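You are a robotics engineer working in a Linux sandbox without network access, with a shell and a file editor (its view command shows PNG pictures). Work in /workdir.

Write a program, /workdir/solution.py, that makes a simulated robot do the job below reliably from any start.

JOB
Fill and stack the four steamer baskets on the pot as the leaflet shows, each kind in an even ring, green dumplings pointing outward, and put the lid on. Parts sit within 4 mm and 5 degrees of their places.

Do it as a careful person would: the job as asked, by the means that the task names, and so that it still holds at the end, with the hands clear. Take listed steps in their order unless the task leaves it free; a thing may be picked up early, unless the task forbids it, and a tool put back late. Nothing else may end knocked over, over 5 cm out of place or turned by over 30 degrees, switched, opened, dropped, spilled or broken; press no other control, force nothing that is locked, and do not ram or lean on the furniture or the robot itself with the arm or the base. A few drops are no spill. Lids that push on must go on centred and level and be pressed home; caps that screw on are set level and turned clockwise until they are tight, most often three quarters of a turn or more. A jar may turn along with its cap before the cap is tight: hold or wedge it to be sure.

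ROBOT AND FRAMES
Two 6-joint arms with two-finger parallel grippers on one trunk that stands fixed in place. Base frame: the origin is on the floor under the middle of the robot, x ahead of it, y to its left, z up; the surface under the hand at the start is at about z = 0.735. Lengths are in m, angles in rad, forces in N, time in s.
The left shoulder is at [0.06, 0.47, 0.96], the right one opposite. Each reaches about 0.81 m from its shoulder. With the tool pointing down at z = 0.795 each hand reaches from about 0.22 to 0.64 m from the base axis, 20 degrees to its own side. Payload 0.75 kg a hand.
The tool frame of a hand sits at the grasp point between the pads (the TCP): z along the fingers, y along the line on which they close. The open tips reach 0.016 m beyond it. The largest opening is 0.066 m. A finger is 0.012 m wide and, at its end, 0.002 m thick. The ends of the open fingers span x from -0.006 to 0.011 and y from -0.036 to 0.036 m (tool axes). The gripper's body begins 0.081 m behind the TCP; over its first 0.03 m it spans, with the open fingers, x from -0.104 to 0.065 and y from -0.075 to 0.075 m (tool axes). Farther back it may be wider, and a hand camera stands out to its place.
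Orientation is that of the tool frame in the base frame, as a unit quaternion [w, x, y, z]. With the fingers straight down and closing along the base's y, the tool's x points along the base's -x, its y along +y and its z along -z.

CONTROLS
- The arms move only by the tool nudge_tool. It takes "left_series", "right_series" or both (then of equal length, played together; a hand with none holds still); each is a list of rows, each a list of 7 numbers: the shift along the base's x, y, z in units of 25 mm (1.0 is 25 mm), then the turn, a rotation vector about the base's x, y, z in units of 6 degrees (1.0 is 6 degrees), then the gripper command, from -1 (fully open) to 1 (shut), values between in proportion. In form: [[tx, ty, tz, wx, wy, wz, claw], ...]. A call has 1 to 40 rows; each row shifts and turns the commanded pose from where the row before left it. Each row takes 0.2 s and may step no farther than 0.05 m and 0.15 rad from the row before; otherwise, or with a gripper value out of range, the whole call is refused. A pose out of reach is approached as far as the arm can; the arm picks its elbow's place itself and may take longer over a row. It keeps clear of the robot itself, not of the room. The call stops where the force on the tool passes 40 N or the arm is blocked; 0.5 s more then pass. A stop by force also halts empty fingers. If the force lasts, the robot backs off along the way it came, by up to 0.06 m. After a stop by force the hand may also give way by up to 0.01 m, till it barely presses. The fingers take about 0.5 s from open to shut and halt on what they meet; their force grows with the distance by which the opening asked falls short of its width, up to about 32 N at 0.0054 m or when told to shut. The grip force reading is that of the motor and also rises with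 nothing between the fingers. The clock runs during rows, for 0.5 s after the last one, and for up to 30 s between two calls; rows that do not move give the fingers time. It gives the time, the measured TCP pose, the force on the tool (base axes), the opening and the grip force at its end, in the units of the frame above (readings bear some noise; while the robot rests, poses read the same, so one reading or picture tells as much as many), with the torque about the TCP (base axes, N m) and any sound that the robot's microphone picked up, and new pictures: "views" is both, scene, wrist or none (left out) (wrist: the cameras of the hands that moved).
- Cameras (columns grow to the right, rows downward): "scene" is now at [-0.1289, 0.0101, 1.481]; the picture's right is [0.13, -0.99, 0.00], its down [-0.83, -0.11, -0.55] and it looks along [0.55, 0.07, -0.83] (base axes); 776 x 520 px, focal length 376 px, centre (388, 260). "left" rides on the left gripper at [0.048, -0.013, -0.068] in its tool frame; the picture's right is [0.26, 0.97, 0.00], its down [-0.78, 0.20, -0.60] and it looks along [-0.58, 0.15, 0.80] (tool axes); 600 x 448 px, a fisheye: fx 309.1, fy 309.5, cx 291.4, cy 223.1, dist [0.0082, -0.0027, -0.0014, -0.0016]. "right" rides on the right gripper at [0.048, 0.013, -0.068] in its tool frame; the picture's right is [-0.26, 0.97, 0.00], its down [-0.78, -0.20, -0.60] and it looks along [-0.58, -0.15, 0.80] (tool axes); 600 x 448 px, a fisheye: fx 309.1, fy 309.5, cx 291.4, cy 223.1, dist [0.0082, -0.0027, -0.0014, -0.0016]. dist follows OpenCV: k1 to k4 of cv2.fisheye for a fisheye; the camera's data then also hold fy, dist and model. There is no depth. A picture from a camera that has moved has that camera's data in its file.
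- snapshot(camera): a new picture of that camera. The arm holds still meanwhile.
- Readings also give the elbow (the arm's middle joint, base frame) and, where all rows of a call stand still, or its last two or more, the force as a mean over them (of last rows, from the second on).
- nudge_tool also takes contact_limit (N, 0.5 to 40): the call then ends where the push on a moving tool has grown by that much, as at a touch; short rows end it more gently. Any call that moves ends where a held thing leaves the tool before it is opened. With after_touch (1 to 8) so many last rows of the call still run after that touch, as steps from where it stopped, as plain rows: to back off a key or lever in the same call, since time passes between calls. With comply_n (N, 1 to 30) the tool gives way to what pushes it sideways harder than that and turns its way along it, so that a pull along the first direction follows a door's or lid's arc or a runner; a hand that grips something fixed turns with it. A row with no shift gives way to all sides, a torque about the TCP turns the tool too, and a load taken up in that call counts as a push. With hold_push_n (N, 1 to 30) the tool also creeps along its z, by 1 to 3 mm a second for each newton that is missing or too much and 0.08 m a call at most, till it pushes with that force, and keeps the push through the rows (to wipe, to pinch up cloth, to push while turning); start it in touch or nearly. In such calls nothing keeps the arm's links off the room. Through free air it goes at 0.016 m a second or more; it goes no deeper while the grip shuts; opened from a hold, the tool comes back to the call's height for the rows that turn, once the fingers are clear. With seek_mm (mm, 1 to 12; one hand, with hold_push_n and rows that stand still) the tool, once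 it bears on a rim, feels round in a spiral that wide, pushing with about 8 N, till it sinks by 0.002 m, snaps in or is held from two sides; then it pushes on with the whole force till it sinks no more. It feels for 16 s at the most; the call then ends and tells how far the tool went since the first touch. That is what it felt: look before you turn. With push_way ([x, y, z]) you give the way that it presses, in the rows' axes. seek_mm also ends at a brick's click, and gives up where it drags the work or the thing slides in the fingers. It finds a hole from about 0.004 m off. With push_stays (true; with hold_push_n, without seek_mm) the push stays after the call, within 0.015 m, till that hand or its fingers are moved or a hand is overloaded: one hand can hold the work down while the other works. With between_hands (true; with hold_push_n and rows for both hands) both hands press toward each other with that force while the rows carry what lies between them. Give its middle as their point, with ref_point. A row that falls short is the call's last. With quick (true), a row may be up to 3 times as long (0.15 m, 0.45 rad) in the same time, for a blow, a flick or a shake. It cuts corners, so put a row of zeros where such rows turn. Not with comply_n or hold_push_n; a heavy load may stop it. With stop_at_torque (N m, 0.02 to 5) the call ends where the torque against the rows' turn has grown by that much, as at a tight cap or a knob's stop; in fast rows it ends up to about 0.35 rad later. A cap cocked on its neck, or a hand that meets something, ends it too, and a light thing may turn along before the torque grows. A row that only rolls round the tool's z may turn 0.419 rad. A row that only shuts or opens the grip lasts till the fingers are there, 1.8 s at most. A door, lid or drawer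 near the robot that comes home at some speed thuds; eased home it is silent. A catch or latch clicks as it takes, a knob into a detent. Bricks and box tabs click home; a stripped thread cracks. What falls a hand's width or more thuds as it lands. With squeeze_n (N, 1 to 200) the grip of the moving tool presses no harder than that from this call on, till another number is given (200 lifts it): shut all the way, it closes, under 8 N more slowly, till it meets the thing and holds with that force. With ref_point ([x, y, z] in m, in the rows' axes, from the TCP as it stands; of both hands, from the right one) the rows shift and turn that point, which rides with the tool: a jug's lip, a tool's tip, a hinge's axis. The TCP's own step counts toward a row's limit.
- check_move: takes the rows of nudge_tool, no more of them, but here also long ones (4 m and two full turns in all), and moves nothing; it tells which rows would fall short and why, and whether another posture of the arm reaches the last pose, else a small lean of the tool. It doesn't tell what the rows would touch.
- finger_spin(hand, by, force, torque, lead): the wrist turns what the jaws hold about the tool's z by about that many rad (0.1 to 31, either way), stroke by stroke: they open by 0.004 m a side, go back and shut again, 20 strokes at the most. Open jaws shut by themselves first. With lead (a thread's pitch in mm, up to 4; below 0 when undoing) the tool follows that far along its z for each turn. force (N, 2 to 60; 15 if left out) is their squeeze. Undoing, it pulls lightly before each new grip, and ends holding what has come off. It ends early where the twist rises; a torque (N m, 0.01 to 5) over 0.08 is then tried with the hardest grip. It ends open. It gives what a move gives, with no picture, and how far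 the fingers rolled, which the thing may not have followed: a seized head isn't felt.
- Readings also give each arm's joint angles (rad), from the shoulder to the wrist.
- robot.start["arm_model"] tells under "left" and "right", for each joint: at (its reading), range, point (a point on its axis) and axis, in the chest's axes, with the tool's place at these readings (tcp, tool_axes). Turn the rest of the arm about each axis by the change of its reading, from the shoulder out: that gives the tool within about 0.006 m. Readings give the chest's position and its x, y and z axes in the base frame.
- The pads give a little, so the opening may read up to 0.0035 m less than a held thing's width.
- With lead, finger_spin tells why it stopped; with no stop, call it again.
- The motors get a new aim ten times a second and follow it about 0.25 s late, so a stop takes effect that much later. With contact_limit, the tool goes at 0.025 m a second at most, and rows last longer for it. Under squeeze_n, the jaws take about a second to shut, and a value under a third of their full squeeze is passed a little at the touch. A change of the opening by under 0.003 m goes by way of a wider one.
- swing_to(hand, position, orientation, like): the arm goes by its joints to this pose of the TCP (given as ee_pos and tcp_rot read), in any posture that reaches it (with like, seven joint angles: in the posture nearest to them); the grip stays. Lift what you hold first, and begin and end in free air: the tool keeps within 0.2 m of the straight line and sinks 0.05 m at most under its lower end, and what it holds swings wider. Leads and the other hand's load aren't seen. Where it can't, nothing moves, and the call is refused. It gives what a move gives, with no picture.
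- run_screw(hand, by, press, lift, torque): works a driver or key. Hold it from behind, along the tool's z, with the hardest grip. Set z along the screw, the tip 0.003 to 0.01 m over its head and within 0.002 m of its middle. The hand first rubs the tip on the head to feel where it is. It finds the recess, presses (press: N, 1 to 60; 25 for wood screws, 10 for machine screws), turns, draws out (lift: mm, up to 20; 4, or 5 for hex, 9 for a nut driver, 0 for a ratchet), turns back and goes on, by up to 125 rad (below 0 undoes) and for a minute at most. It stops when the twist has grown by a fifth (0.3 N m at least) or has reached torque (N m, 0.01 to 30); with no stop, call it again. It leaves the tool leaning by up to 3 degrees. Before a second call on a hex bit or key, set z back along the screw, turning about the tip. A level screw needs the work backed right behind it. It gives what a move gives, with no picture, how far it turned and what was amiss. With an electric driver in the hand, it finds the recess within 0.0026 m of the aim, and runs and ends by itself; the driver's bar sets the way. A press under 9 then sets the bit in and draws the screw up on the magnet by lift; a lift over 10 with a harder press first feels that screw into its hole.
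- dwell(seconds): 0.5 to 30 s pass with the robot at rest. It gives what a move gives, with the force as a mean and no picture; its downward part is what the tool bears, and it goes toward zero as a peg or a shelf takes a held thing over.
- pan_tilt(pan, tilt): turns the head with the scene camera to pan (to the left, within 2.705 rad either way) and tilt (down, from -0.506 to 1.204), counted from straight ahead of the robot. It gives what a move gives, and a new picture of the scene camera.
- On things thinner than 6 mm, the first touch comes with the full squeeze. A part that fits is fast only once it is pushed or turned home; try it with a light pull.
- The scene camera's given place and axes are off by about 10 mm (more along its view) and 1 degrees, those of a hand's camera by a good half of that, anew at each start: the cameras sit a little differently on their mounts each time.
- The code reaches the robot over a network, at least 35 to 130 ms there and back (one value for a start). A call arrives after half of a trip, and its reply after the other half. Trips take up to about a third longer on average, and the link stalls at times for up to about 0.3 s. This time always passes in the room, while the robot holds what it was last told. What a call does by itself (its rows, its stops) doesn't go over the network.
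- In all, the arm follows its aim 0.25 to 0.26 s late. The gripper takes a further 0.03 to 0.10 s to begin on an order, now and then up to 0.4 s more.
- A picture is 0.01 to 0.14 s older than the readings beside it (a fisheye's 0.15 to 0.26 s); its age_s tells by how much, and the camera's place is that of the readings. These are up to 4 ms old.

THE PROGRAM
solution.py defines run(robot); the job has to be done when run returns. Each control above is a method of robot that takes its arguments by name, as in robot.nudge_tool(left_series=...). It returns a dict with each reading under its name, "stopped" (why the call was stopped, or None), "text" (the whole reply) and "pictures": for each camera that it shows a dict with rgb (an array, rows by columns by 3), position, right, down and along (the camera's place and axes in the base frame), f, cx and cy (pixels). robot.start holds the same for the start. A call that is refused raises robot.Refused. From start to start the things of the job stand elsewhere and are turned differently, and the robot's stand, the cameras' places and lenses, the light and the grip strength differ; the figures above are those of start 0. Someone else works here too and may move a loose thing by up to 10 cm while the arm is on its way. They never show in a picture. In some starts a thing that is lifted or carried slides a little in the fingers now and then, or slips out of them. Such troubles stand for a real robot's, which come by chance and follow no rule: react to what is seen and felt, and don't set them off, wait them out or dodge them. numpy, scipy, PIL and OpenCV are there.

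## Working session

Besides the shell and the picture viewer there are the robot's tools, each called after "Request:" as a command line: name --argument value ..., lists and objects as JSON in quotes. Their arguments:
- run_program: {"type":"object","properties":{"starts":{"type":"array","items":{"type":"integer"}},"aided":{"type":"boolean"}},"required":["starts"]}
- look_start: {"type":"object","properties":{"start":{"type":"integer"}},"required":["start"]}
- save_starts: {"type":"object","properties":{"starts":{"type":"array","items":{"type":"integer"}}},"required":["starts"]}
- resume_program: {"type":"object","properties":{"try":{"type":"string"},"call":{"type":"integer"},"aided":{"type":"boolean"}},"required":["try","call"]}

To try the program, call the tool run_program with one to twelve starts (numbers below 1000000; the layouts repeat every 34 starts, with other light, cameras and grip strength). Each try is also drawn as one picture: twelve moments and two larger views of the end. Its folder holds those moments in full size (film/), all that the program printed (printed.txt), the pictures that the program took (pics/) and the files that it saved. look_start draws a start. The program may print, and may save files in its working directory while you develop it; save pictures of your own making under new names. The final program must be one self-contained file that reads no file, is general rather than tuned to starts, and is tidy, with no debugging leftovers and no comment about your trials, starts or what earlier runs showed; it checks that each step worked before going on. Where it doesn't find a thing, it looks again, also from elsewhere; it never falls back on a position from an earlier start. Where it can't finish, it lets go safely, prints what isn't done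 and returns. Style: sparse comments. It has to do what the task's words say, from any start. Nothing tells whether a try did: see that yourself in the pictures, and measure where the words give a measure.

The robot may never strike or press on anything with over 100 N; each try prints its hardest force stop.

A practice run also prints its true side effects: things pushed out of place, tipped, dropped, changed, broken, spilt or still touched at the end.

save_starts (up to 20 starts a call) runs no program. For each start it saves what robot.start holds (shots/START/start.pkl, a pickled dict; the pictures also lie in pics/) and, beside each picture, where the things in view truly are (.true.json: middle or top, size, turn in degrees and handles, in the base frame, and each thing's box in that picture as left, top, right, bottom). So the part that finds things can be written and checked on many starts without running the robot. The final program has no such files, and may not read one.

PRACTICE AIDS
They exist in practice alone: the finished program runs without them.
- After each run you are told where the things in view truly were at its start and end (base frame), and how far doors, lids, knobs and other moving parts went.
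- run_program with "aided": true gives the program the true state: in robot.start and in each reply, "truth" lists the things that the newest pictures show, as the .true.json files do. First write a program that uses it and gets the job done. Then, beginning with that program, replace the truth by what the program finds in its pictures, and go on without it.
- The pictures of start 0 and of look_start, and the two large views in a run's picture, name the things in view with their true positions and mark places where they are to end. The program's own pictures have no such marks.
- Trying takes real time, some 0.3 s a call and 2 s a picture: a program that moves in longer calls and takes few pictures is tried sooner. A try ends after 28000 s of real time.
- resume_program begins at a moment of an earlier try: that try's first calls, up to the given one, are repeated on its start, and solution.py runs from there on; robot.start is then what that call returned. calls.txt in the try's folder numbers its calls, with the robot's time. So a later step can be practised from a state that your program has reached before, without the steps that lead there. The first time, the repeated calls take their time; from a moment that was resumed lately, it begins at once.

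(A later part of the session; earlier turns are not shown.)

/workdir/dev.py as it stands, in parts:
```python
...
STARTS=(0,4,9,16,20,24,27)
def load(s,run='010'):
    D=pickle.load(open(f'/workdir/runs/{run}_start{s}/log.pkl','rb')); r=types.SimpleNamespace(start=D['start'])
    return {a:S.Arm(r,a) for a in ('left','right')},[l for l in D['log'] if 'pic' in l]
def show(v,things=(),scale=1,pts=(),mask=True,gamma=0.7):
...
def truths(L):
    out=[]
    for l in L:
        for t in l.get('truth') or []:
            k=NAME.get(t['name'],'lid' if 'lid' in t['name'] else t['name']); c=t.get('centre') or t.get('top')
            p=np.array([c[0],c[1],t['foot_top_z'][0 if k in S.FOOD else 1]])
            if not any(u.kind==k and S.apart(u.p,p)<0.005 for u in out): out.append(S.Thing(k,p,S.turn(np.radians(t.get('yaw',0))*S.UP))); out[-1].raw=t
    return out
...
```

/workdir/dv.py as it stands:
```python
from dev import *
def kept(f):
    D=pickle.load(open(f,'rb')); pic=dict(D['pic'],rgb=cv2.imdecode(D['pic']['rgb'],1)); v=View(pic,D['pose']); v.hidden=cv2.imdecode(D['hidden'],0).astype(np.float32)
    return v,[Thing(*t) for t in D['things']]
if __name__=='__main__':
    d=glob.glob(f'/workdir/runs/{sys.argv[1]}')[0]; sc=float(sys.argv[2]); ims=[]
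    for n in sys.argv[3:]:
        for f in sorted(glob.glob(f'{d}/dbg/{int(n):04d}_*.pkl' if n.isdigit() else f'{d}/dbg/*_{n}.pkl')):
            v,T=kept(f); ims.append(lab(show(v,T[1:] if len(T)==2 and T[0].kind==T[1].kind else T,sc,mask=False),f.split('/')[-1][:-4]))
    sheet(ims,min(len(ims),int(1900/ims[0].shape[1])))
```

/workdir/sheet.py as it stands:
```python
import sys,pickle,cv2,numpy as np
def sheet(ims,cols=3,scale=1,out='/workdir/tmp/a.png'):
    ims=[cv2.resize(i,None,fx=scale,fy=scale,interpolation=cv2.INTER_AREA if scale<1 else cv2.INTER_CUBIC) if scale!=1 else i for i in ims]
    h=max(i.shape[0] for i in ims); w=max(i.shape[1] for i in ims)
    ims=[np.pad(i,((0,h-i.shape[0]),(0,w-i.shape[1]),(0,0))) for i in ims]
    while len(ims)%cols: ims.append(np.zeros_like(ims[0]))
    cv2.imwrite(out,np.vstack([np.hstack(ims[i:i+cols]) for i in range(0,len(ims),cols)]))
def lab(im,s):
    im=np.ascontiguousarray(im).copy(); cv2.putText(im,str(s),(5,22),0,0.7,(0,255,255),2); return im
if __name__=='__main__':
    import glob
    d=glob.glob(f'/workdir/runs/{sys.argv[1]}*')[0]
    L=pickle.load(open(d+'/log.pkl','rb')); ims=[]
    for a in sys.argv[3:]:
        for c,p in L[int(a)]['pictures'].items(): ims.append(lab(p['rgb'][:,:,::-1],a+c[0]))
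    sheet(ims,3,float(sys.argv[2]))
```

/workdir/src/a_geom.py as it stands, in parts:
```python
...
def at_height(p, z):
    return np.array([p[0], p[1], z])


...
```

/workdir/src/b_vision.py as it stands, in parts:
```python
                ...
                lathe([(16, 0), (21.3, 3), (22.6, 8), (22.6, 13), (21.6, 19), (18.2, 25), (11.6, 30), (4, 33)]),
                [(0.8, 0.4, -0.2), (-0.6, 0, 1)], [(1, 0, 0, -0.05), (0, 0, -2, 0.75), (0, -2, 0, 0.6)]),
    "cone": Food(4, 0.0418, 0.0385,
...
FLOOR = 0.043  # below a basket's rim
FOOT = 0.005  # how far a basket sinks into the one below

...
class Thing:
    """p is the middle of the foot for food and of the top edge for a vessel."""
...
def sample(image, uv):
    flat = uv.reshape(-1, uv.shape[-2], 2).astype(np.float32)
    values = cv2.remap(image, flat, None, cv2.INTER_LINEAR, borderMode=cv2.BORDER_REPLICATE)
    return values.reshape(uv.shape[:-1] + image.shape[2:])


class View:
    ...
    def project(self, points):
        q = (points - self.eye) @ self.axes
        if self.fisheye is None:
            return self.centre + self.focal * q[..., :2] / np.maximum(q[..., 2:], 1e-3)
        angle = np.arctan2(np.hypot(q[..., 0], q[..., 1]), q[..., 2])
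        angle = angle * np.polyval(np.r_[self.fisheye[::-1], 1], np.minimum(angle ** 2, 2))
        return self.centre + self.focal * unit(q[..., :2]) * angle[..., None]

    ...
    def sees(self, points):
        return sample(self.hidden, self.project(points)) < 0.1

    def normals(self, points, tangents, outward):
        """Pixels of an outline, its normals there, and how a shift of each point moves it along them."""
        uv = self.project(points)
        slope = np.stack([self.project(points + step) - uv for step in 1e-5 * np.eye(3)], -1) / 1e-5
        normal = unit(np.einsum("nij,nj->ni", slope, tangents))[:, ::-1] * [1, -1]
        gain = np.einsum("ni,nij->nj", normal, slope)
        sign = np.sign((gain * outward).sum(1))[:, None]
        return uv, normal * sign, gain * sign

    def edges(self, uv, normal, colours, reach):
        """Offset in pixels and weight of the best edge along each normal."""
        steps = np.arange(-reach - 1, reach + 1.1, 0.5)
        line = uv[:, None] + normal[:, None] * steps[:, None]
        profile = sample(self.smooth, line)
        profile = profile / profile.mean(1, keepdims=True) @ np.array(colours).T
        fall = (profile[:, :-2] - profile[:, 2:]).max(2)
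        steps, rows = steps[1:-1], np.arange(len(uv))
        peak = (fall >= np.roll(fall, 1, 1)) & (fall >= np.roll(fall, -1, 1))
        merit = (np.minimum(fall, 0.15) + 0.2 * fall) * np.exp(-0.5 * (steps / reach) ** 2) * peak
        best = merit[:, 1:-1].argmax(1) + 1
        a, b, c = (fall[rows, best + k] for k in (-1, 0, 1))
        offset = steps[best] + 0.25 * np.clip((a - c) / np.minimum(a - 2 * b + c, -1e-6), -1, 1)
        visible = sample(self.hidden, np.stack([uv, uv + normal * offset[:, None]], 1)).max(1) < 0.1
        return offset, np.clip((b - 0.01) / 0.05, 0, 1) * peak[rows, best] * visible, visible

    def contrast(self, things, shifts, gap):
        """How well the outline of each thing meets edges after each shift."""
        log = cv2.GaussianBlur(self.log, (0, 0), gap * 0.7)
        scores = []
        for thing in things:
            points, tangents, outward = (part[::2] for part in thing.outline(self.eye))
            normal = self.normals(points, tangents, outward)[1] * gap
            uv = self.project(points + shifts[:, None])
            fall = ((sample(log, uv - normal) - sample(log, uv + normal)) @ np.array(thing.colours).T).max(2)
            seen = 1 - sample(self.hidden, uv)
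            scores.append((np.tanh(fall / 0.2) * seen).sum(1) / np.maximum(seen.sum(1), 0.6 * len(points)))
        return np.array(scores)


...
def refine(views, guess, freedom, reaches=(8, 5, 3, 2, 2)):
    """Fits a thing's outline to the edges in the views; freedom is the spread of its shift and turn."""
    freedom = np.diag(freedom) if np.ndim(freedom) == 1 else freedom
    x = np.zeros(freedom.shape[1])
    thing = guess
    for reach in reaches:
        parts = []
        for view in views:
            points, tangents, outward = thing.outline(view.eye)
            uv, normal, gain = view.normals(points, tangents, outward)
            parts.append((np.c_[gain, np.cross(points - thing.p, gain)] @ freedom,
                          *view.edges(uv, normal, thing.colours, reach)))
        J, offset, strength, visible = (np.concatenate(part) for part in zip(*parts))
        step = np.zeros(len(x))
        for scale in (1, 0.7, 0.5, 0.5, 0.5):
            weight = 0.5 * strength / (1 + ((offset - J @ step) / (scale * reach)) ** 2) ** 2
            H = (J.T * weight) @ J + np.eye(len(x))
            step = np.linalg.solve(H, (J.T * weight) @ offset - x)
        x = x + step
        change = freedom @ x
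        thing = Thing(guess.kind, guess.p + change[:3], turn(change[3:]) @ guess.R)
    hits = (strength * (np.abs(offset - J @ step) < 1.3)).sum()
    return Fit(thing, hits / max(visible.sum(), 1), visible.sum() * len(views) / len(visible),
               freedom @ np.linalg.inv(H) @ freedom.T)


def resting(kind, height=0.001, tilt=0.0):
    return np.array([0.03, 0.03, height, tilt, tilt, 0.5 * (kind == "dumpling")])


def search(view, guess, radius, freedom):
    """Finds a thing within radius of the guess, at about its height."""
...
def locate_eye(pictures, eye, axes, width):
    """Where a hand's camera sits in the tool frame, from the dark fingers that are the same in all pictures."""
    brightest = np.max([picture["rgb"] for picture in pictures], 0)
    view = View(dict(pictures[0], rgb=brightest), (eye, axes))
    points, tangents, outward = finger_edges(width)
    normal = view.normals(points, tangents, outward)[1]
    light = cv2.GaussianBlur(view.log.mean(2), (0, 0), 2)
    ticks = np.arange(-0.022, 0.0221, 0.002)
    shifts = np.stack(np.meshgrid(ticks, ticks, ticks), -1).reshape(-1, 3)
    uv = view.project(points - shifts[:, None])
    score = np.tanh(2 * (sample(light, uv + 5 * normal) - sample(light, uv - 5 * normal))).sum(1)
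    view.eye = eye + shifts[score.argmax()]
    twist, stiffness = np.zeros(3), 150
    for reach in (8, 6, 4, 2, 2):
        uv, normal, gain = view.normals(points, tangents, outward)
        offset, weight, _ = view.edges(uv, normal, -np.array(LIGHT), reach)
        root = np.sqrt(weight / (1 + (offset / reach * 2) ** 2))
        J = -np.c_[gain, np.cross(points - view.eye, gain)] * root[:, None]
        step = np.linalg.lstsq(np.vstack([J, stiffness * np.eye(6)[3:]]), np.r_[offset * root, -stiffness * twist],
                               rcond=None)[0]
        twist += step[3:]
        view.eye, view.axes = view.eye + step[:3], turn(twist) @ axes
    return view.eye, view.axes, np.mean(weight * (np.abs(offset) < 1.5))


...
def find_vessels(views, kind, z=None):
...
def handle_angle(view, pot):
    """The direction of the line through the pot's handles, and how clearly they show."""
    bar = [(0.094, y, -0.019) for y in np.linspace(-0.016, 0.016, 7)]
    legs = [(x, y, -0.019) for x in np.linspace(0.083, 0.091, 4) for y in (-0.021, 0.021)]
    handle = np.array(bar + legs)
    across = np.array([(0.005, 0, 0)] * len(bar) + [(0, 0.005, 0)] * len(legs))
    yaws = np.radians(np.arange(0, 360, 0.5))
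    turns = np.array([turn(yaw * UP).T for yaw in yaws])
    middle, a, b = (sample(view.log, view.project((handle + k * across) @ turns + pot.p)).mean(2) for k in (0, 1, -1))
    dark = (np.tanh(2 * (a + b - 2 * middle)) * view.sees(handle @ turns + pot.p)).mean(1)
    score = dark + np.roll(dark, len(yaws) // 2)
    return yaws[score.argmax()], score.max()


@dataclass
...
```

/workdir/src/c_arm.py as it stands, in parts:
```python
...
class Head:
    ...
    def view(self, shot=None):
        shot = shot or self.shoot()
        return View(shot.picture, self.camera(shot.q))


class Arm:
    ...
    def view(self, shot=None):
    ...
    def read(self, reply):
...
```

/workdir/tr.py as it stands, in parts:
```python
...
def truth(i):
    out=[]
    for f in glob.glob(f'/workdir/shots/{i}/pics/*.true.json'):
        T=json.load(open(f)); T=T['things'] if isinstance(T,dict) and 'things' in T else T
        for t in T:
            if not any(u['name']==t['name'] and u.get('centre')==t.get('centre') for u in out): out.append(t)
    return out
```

View /workdir/tmp/a.png

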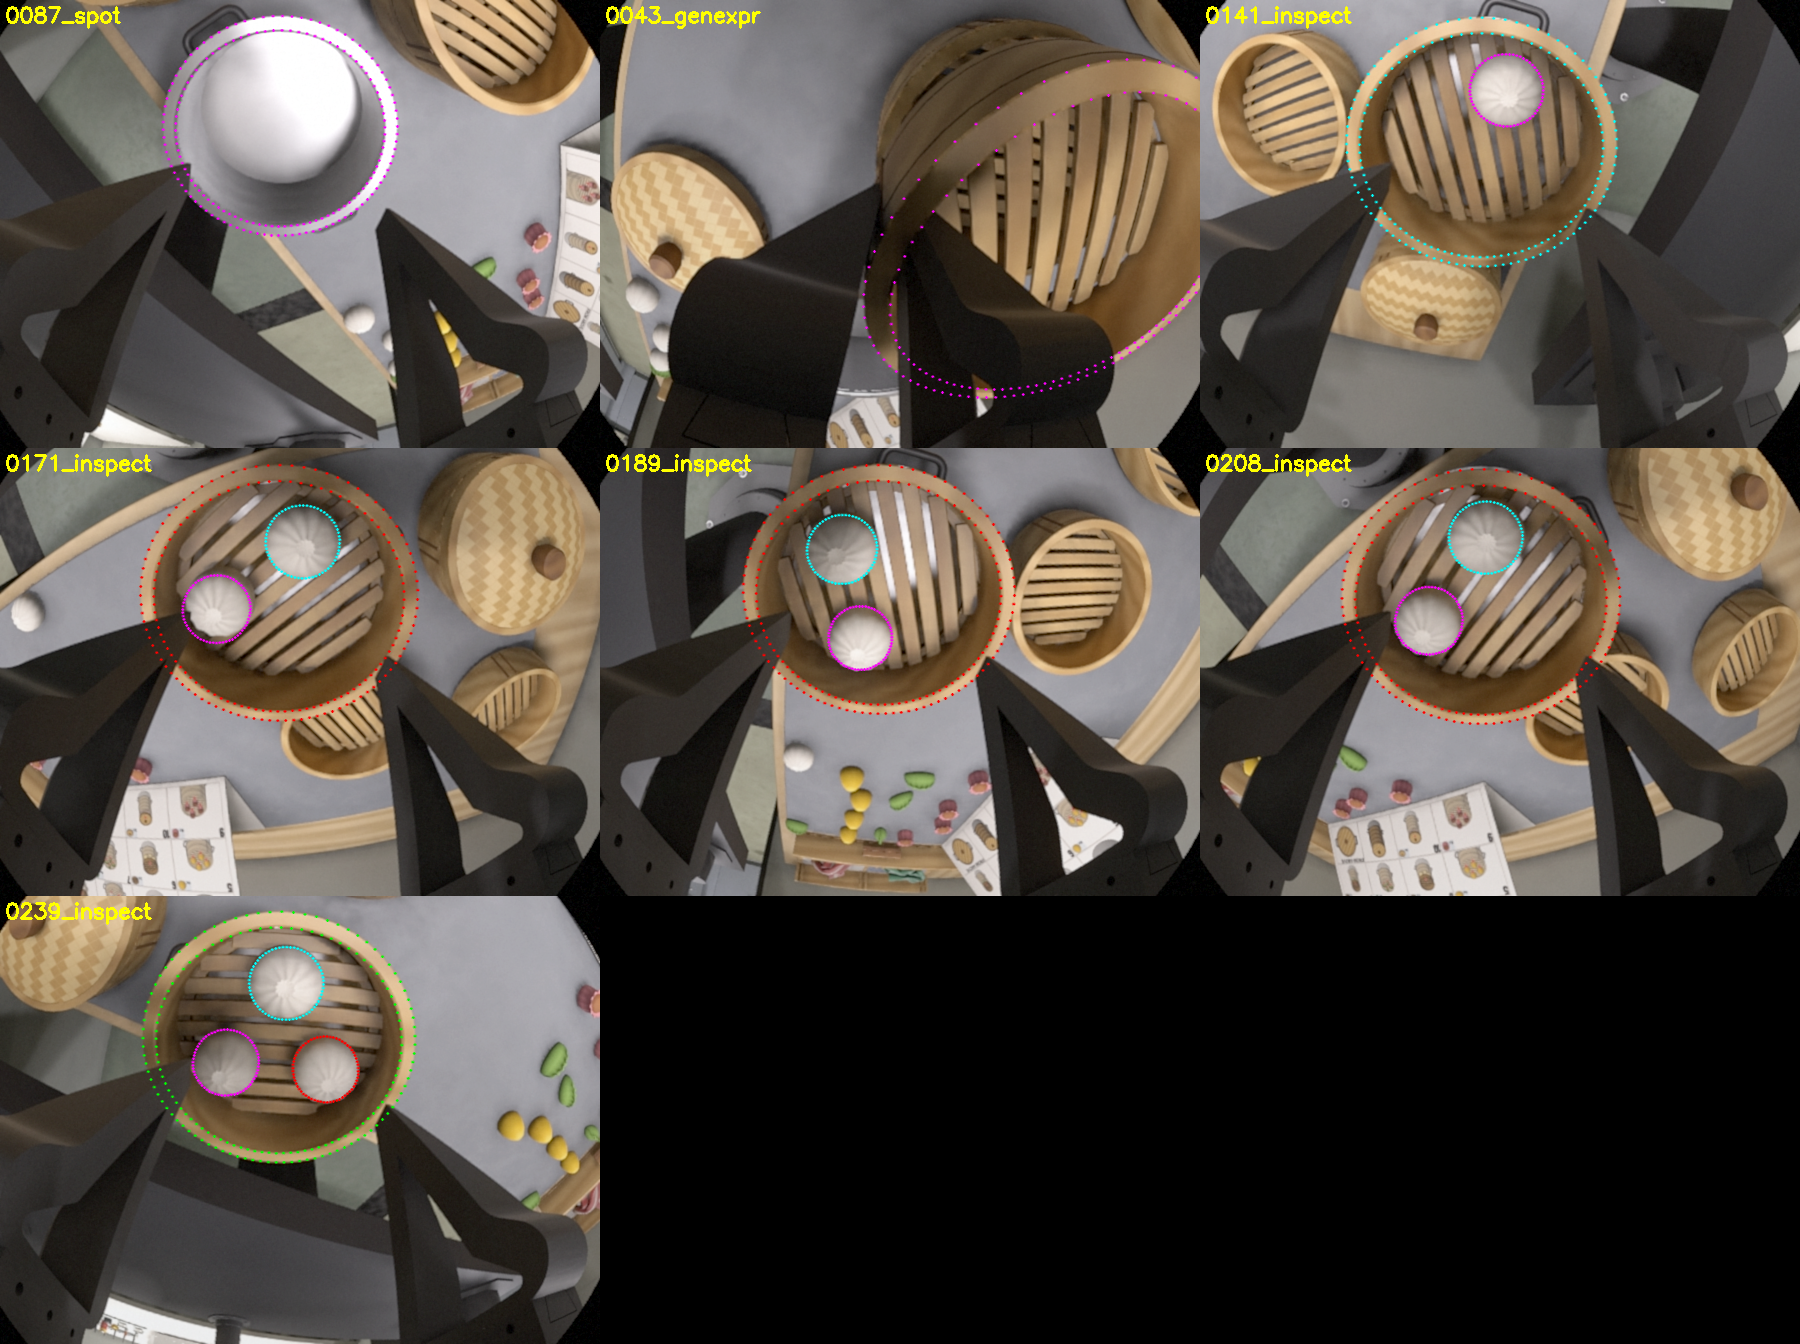

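```bash
cd /workdir; python3 - <<'E'
s=open('src/b_vision.py').read()
s=s.replace('''    def normals(self, points, tangents, outward):
        """Pixels of an outline, its normals there, and how a shift of each point moves it along them."""''','''    def normals(self, points, tangents, outward, finest=0.0008):
        """Pixels of an outline, a step along its normal at each, and how many steps a shift of the point makes."""''')
s=s.replace('''        return uv, normal * sign, gain * sign
''','''        step = np.maximum(1, finest * np.linalg.norm(gain, axis=1, keepdims=True))
        return uv, normal * sign * step, gain * sign / step
''')
s=s.replace("normal = view.normals(points, tangents, outward)[1]\n    light","normal = view.normals(points, tangents, outward, 0)[1]\n    light").replace("        uv, normal, gain = view.normals(points, tangents, outward)\n        offset, weight, _","        uv, normal, gain = view.normals(points, tangents, outward, 0)\n        offset, weight, _").replace("normal = self.normals(points, tangents, outward)[1] * gap","normal = self.normals(points, tangents, outward, 0)[1] * gap")
s=s.replace("Offset in pixels and weight","Offset in steps and weight")
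a=s.index("    middle, a, b = (sample(view.log"); b=s.index("    score = dark +")
s=s[:a]+'''    middle, a, b = (sample(view.log, view.project((handle + k * across) @ turns + pot.p)).mean(2) for k in (0, 1, -1))
    points = handle @ turns
    at_rim = points + (view.eye - pot.p - points) * 0.019 / (view.eye[2] - pot.p[2] + 0.019)
    plain = view.sees(points + pot.p) & (np.linalg.norm(at_rim, axis=2) > 0.084)
    dark = (np.tanh(5 * np.maximum(np.minimum(a, b) - middle, 0)) * plain).mean(1)
'''+s[b:]
s=s.replace("FOOT = 0.005 ","FOOT = 0.007 ")
s=s.replace('''[(0.8, 0.4, -0.2), (-0.6, 0, 1)], [(1, 0, 0, -0.05)''','''[(0.8, 0.4, -0.2), (-1, 0, 1.2)], [(1, 0, 0, -0.05)''')
open('src/b_vision.py','w').write(s)
E
cat > r1.py <<'E'
from dv import *
def trace_truth(d):
    f=open(d+'/truth.pkl','rb'); out={}
    while True:
        try: c,t=pickle.load(f); out[c]=t
        except EOFError: return out
if __name__=='__main__':
    d='runs/011_start0'; TT=trace_truth(d)
    for n in (77,85,87,89):
        v,T=kept(f'{d}/dbg/{n:04d}_spot.pkl'); a,c=handle_angle(v,T[1]); print(n,round(np.degrees(a),1),round(c,2))
    ims=[]
    for f in sorted(glob.glob(d+'/dbg/*')):
        v,T=kept(f); tag=f.split('/')[-1][:-4]
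        if T[0].kind!='bun' or 'food' in tag: continue
        if 'inspect' in tag:
            b=refine([v],T[-1],resting('basket',0.003,0.03)).thing; fs=[search(v,Thing('bun',at_height(t.p,b.p[2]-FLOOR)),0.012,resting('bun',0.0007)) for t in T[:-1]]
            tr=truths([dict(truth=TT[int(tag[:4])])]); tb=max([t for t in tr if t.kind=='basket'],key=lambda t:t.p[2])
            print(tag,[(round(float(x.quality),2),((x.thing.p-b.p)*1000).round(1).tolist()) for x in fs],'true',[((t.p-tb.p)*1000).round().tolist() for t in tr if t.kind=='bun' and t.p[2]>0.8]); ims.append(show(v,[x.thing for x in fs],1,mask=False)[:300,100:450])
        else:
            x=refine([v],T[0],np.array([.004,.004,.003,.02,.02,0])); print(tag,round(x.quality,2),((x.thing.p-T[0].p)*1000).round(1)); ims.append(show(v,[x.thing],1,mask=False)[:300,100:450])
    sheet(ims,5)
E
python3 r1.py; cat > s5.py <<'E'
from dev import *
for s in STARTS:
    A,P=load(s); v=View(P[0]['pic']); print([np.round([np.degrees(handle_angle(v,p)[0]),handle_angle(v,p)[1]],2) for p in find_vessels([v],'pot')],len(find_vessels([v],'lid')))
E
python3 s5.py
```

```text
77 90.0 0.64
85 89.0 0.14
87 92.5 0.21
89 100.0 0.12
0109_spot 0.98 [0.9 0.3 0.3]
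0122_spot 0.95 [-1.2 -0.5 -1.1]
0131_genexpr 1.0 [-0.4 -1.3  1.2]
0141_inspect [(0.94, [-6.3, -38.5, -43.2])] true [[-7.0, -38.0, -43.0]]
0144_spot 0.92 [1.1 0.5 0.1]
0157_spot 1.0 [-1.   0.9  0. ]
0165_genexpr 0.86 [0.1 0.1 0.4]
0171_inspect [(0.83, [-2.2, -42.9, -43.1]), (0.7, [-29.9, 23.3, -43.3])] true [[-30.0, 24.0, -43.0], [-7.0, -39.0, -43.0]]
0173_spot 0.8 [-3.5  1.3 -4.1]
0181_genexpr 1.0 [-0.   1.2  0.6]
0189_inspect [(0.79, [-4.6, -38.2, -42.9]), (0.64, [-29.2, 23.4, -43.3])] true [[-29.0, 23.0, -43.0], [-5.0, -39.0, -43.0]]
0191_spot 0.79 [2.9 1.1 2.5]
0199_genexpr 0.76 [-0.6  1.8  4.6]
0208_inspect [(0.71, [-4.8, -38.4, -42.7]), (0.63, [-31.5, 22.7, -43.1])] true [[-33.0, 25.0, -43.0], [-5.0, -38.0, -43.0]]
0211_spot 1.0 [0.9 0.4 0.2]
0221_spot 0.8 [ 0.2 -0.2 -0.2]
0229_genexpr 0.93 [ 0.7 -0.4  0.8]
0239_inspect [(0.86, [-32.9, 24.0, -42.9]), (0.92, [34.7, 14.1, -43.5]), (0.81, [-4.3, -38.8, -42.9])] true [[36.0, 14.0, -43.0], [-33.0, 24.0, -43.0], [-5.0, -39.0, -43.0]]
[array([90.5 ,  0.87])] 1
[array([93.  ,  0.64])] 1
[array([90.  ,  0.66])] 1
[array([90. ,  0.6]), array([177.  ,   0.17])] 1
[array([90.  ,  0.55])] 1
[array([91.5 ,  0.96])] 1
[array([90.5,  1. ])] 1
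```

View /workdir/tmp/a.png

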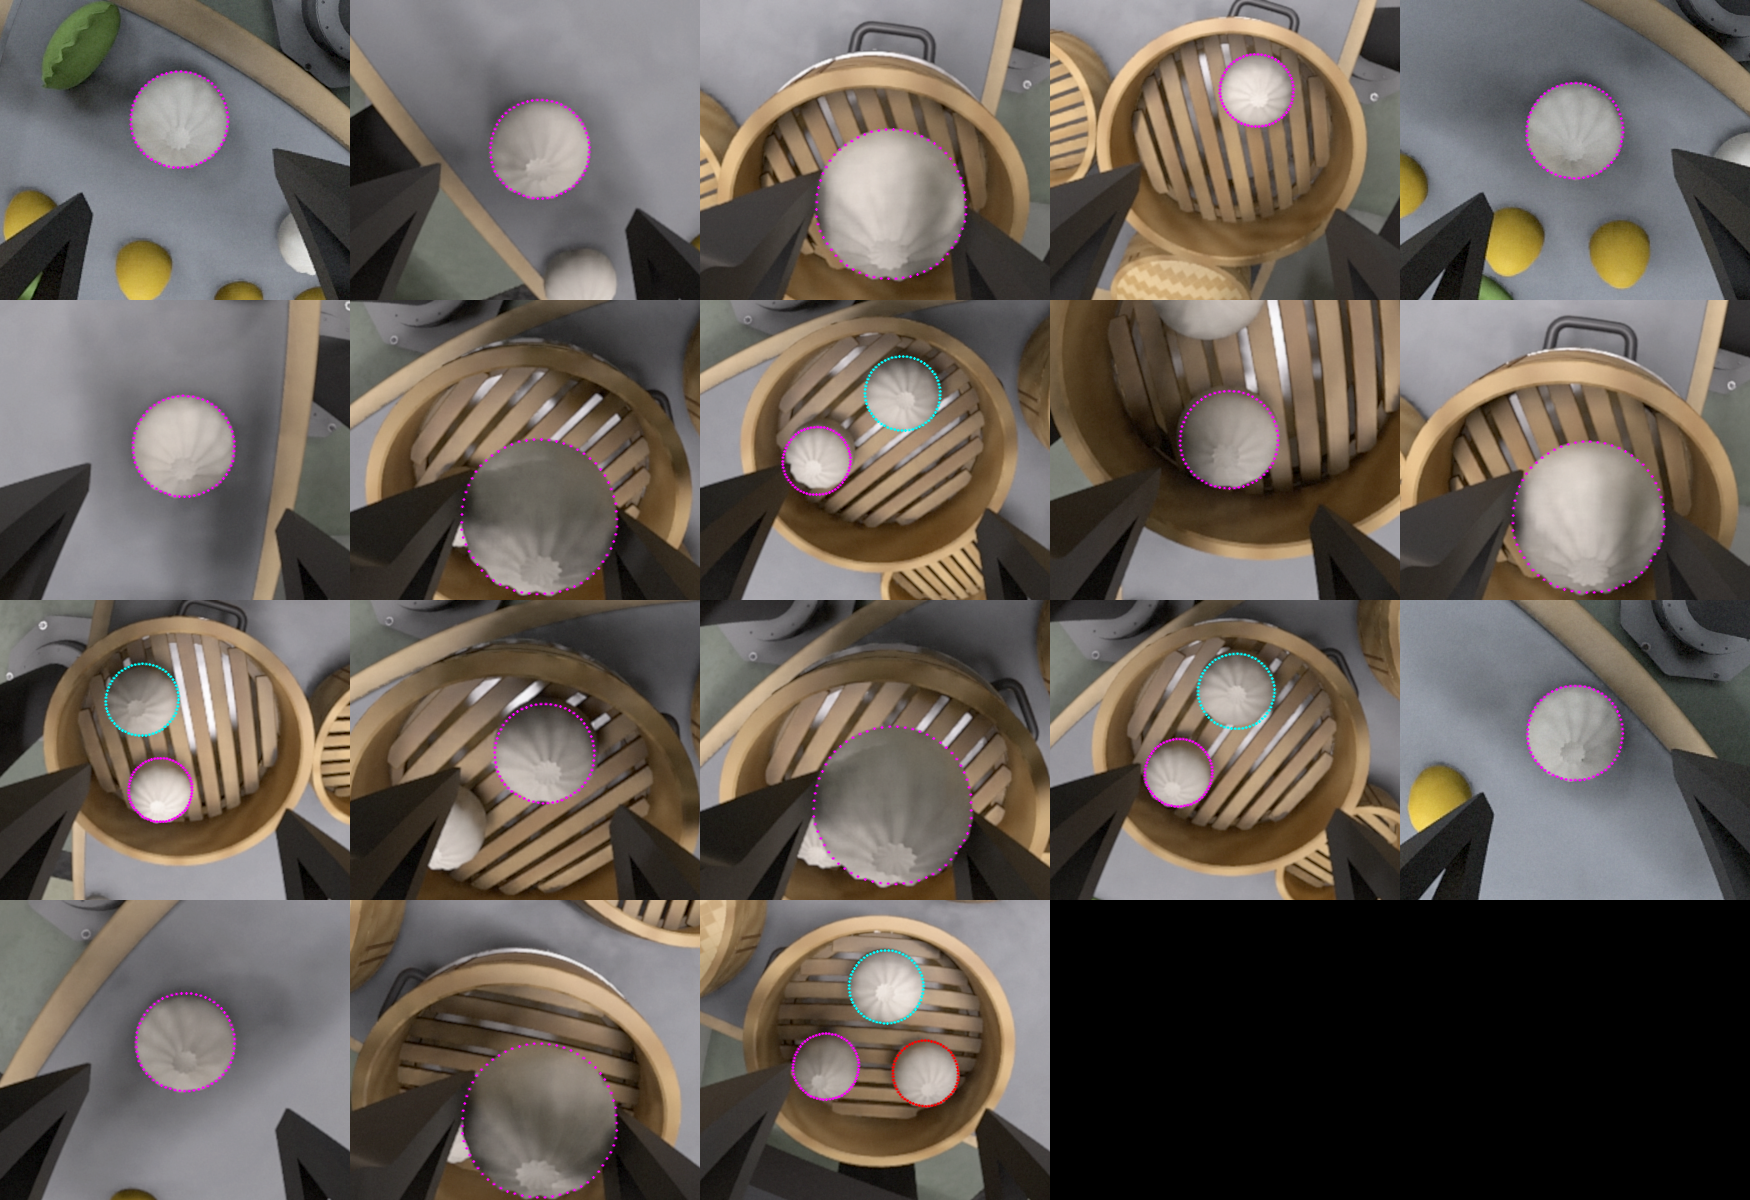

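```bash
cd /workdir; ls; wc -l src/*; cat build.py; cat src/a_geom.py
```

```text
an1.py
an2.py
an3.py
an4.py
an5.py
an6.py
an7.py
an8.py
an9.py
base0.py
build.py
dev.py
dv.py
eng.py
f2.py
fake.py
fing.py
geo.py
kin.py
pics
r1.py
runs
s1.py
s2.py
s3.py
s4.py
s5.py
sh1.py
sh2.py
sh3.py
sheet.py
shots
solution.py
src
start0
t1.py
t2.py
tmp
tr.py
v1.py
v2.py
walk.py
walk2.py
walk3.py
walk4.py
   64 src/a_geom.py
  476 src/b_vision.py
  204 src/c_arm.py
   73 src/d_calibrate.py
  116 src/e_room.py
  629 src/f_job.py
   91 src/t_debug.py
   21 src/t_survey.py
 1674 total
import sys,glob,pickle
src=''.join(open(f).read() for f in sorted(glob.glob('/workdir/src/[a-s]_*.py')))
if sys.argv[1:]!=['final']:
    cfg={}
    for a in sys.argv[1:]:
        k,v=a.split('=')
        if k=='resume':
            r,n=v.split(':'); d=glob.glob(f'/workdir/runs/{r}')[0]; cfg[k]=pickle.load(open(f'{d}/state{n}.pkl','rb')); print('try',d.split('/')[-1],'call',cfg[k][1])
        else: cfg[k]=eval(v)
    src+='\nCONFIG = %r\n'%cfg+open('/workdir/src/t_debug.py').read()
open('/workdir/solution.py','w').write(src); compile(src,'s','exec')
"""Fills and stacks four steamer baskets on their pot and puts the lid on."""
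from dataclasses import dataclass, field

import cv2
import numpy as np
from scipy.optimize import least_squares
from scipy.spatial.transform import Rotation

UP = np.array([0.0, 0.0, 1.0])
MAT = 0.747
OPEN = 0.066


class Mishap(Exception):
    """A step didn't work and may be tried again."""


class GiveUp(Exception):
    pass


# ---------------------------------------------------------------- geometry

def turn(vector):
    return cv2.Rodrigues(np.array(vector, float))[0]


def rotvec(matrix):
    return Rotation.from_matrix(matrix).as_rotvec()


def wrap(angle, period=2 * np.pi):
    return (angle + period / 2) % period - period / 2


def unit(v):
    return v / (np.linalg.norm(v, axis=-1, keepdims=True) + 1e-12)


def way(angle):
    return np.stack([np.cos(angle), np.sin(angle), np.zeros_like(angle)], -1)


def bearing(v):
    return np.arctan2(v[1], v[0])


def apart(a, b):
    return np.hypot(a[0] - b[0], a[1] - b[1])


def at_height(p, z):
    return np.array([p[0], p[1], z])


def compass(count):
    return way(np.arange(count) * 2 * np.pi / count)


def facing(yaw, lean=0.0):
    """Fingers down and the camera looking along yaw; lean swings the tips that way."""
    return turn(yaw * UP) @ turn([0, -lean, 0]) @ np.diag([-1.0, 1.0, -1.0])
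```

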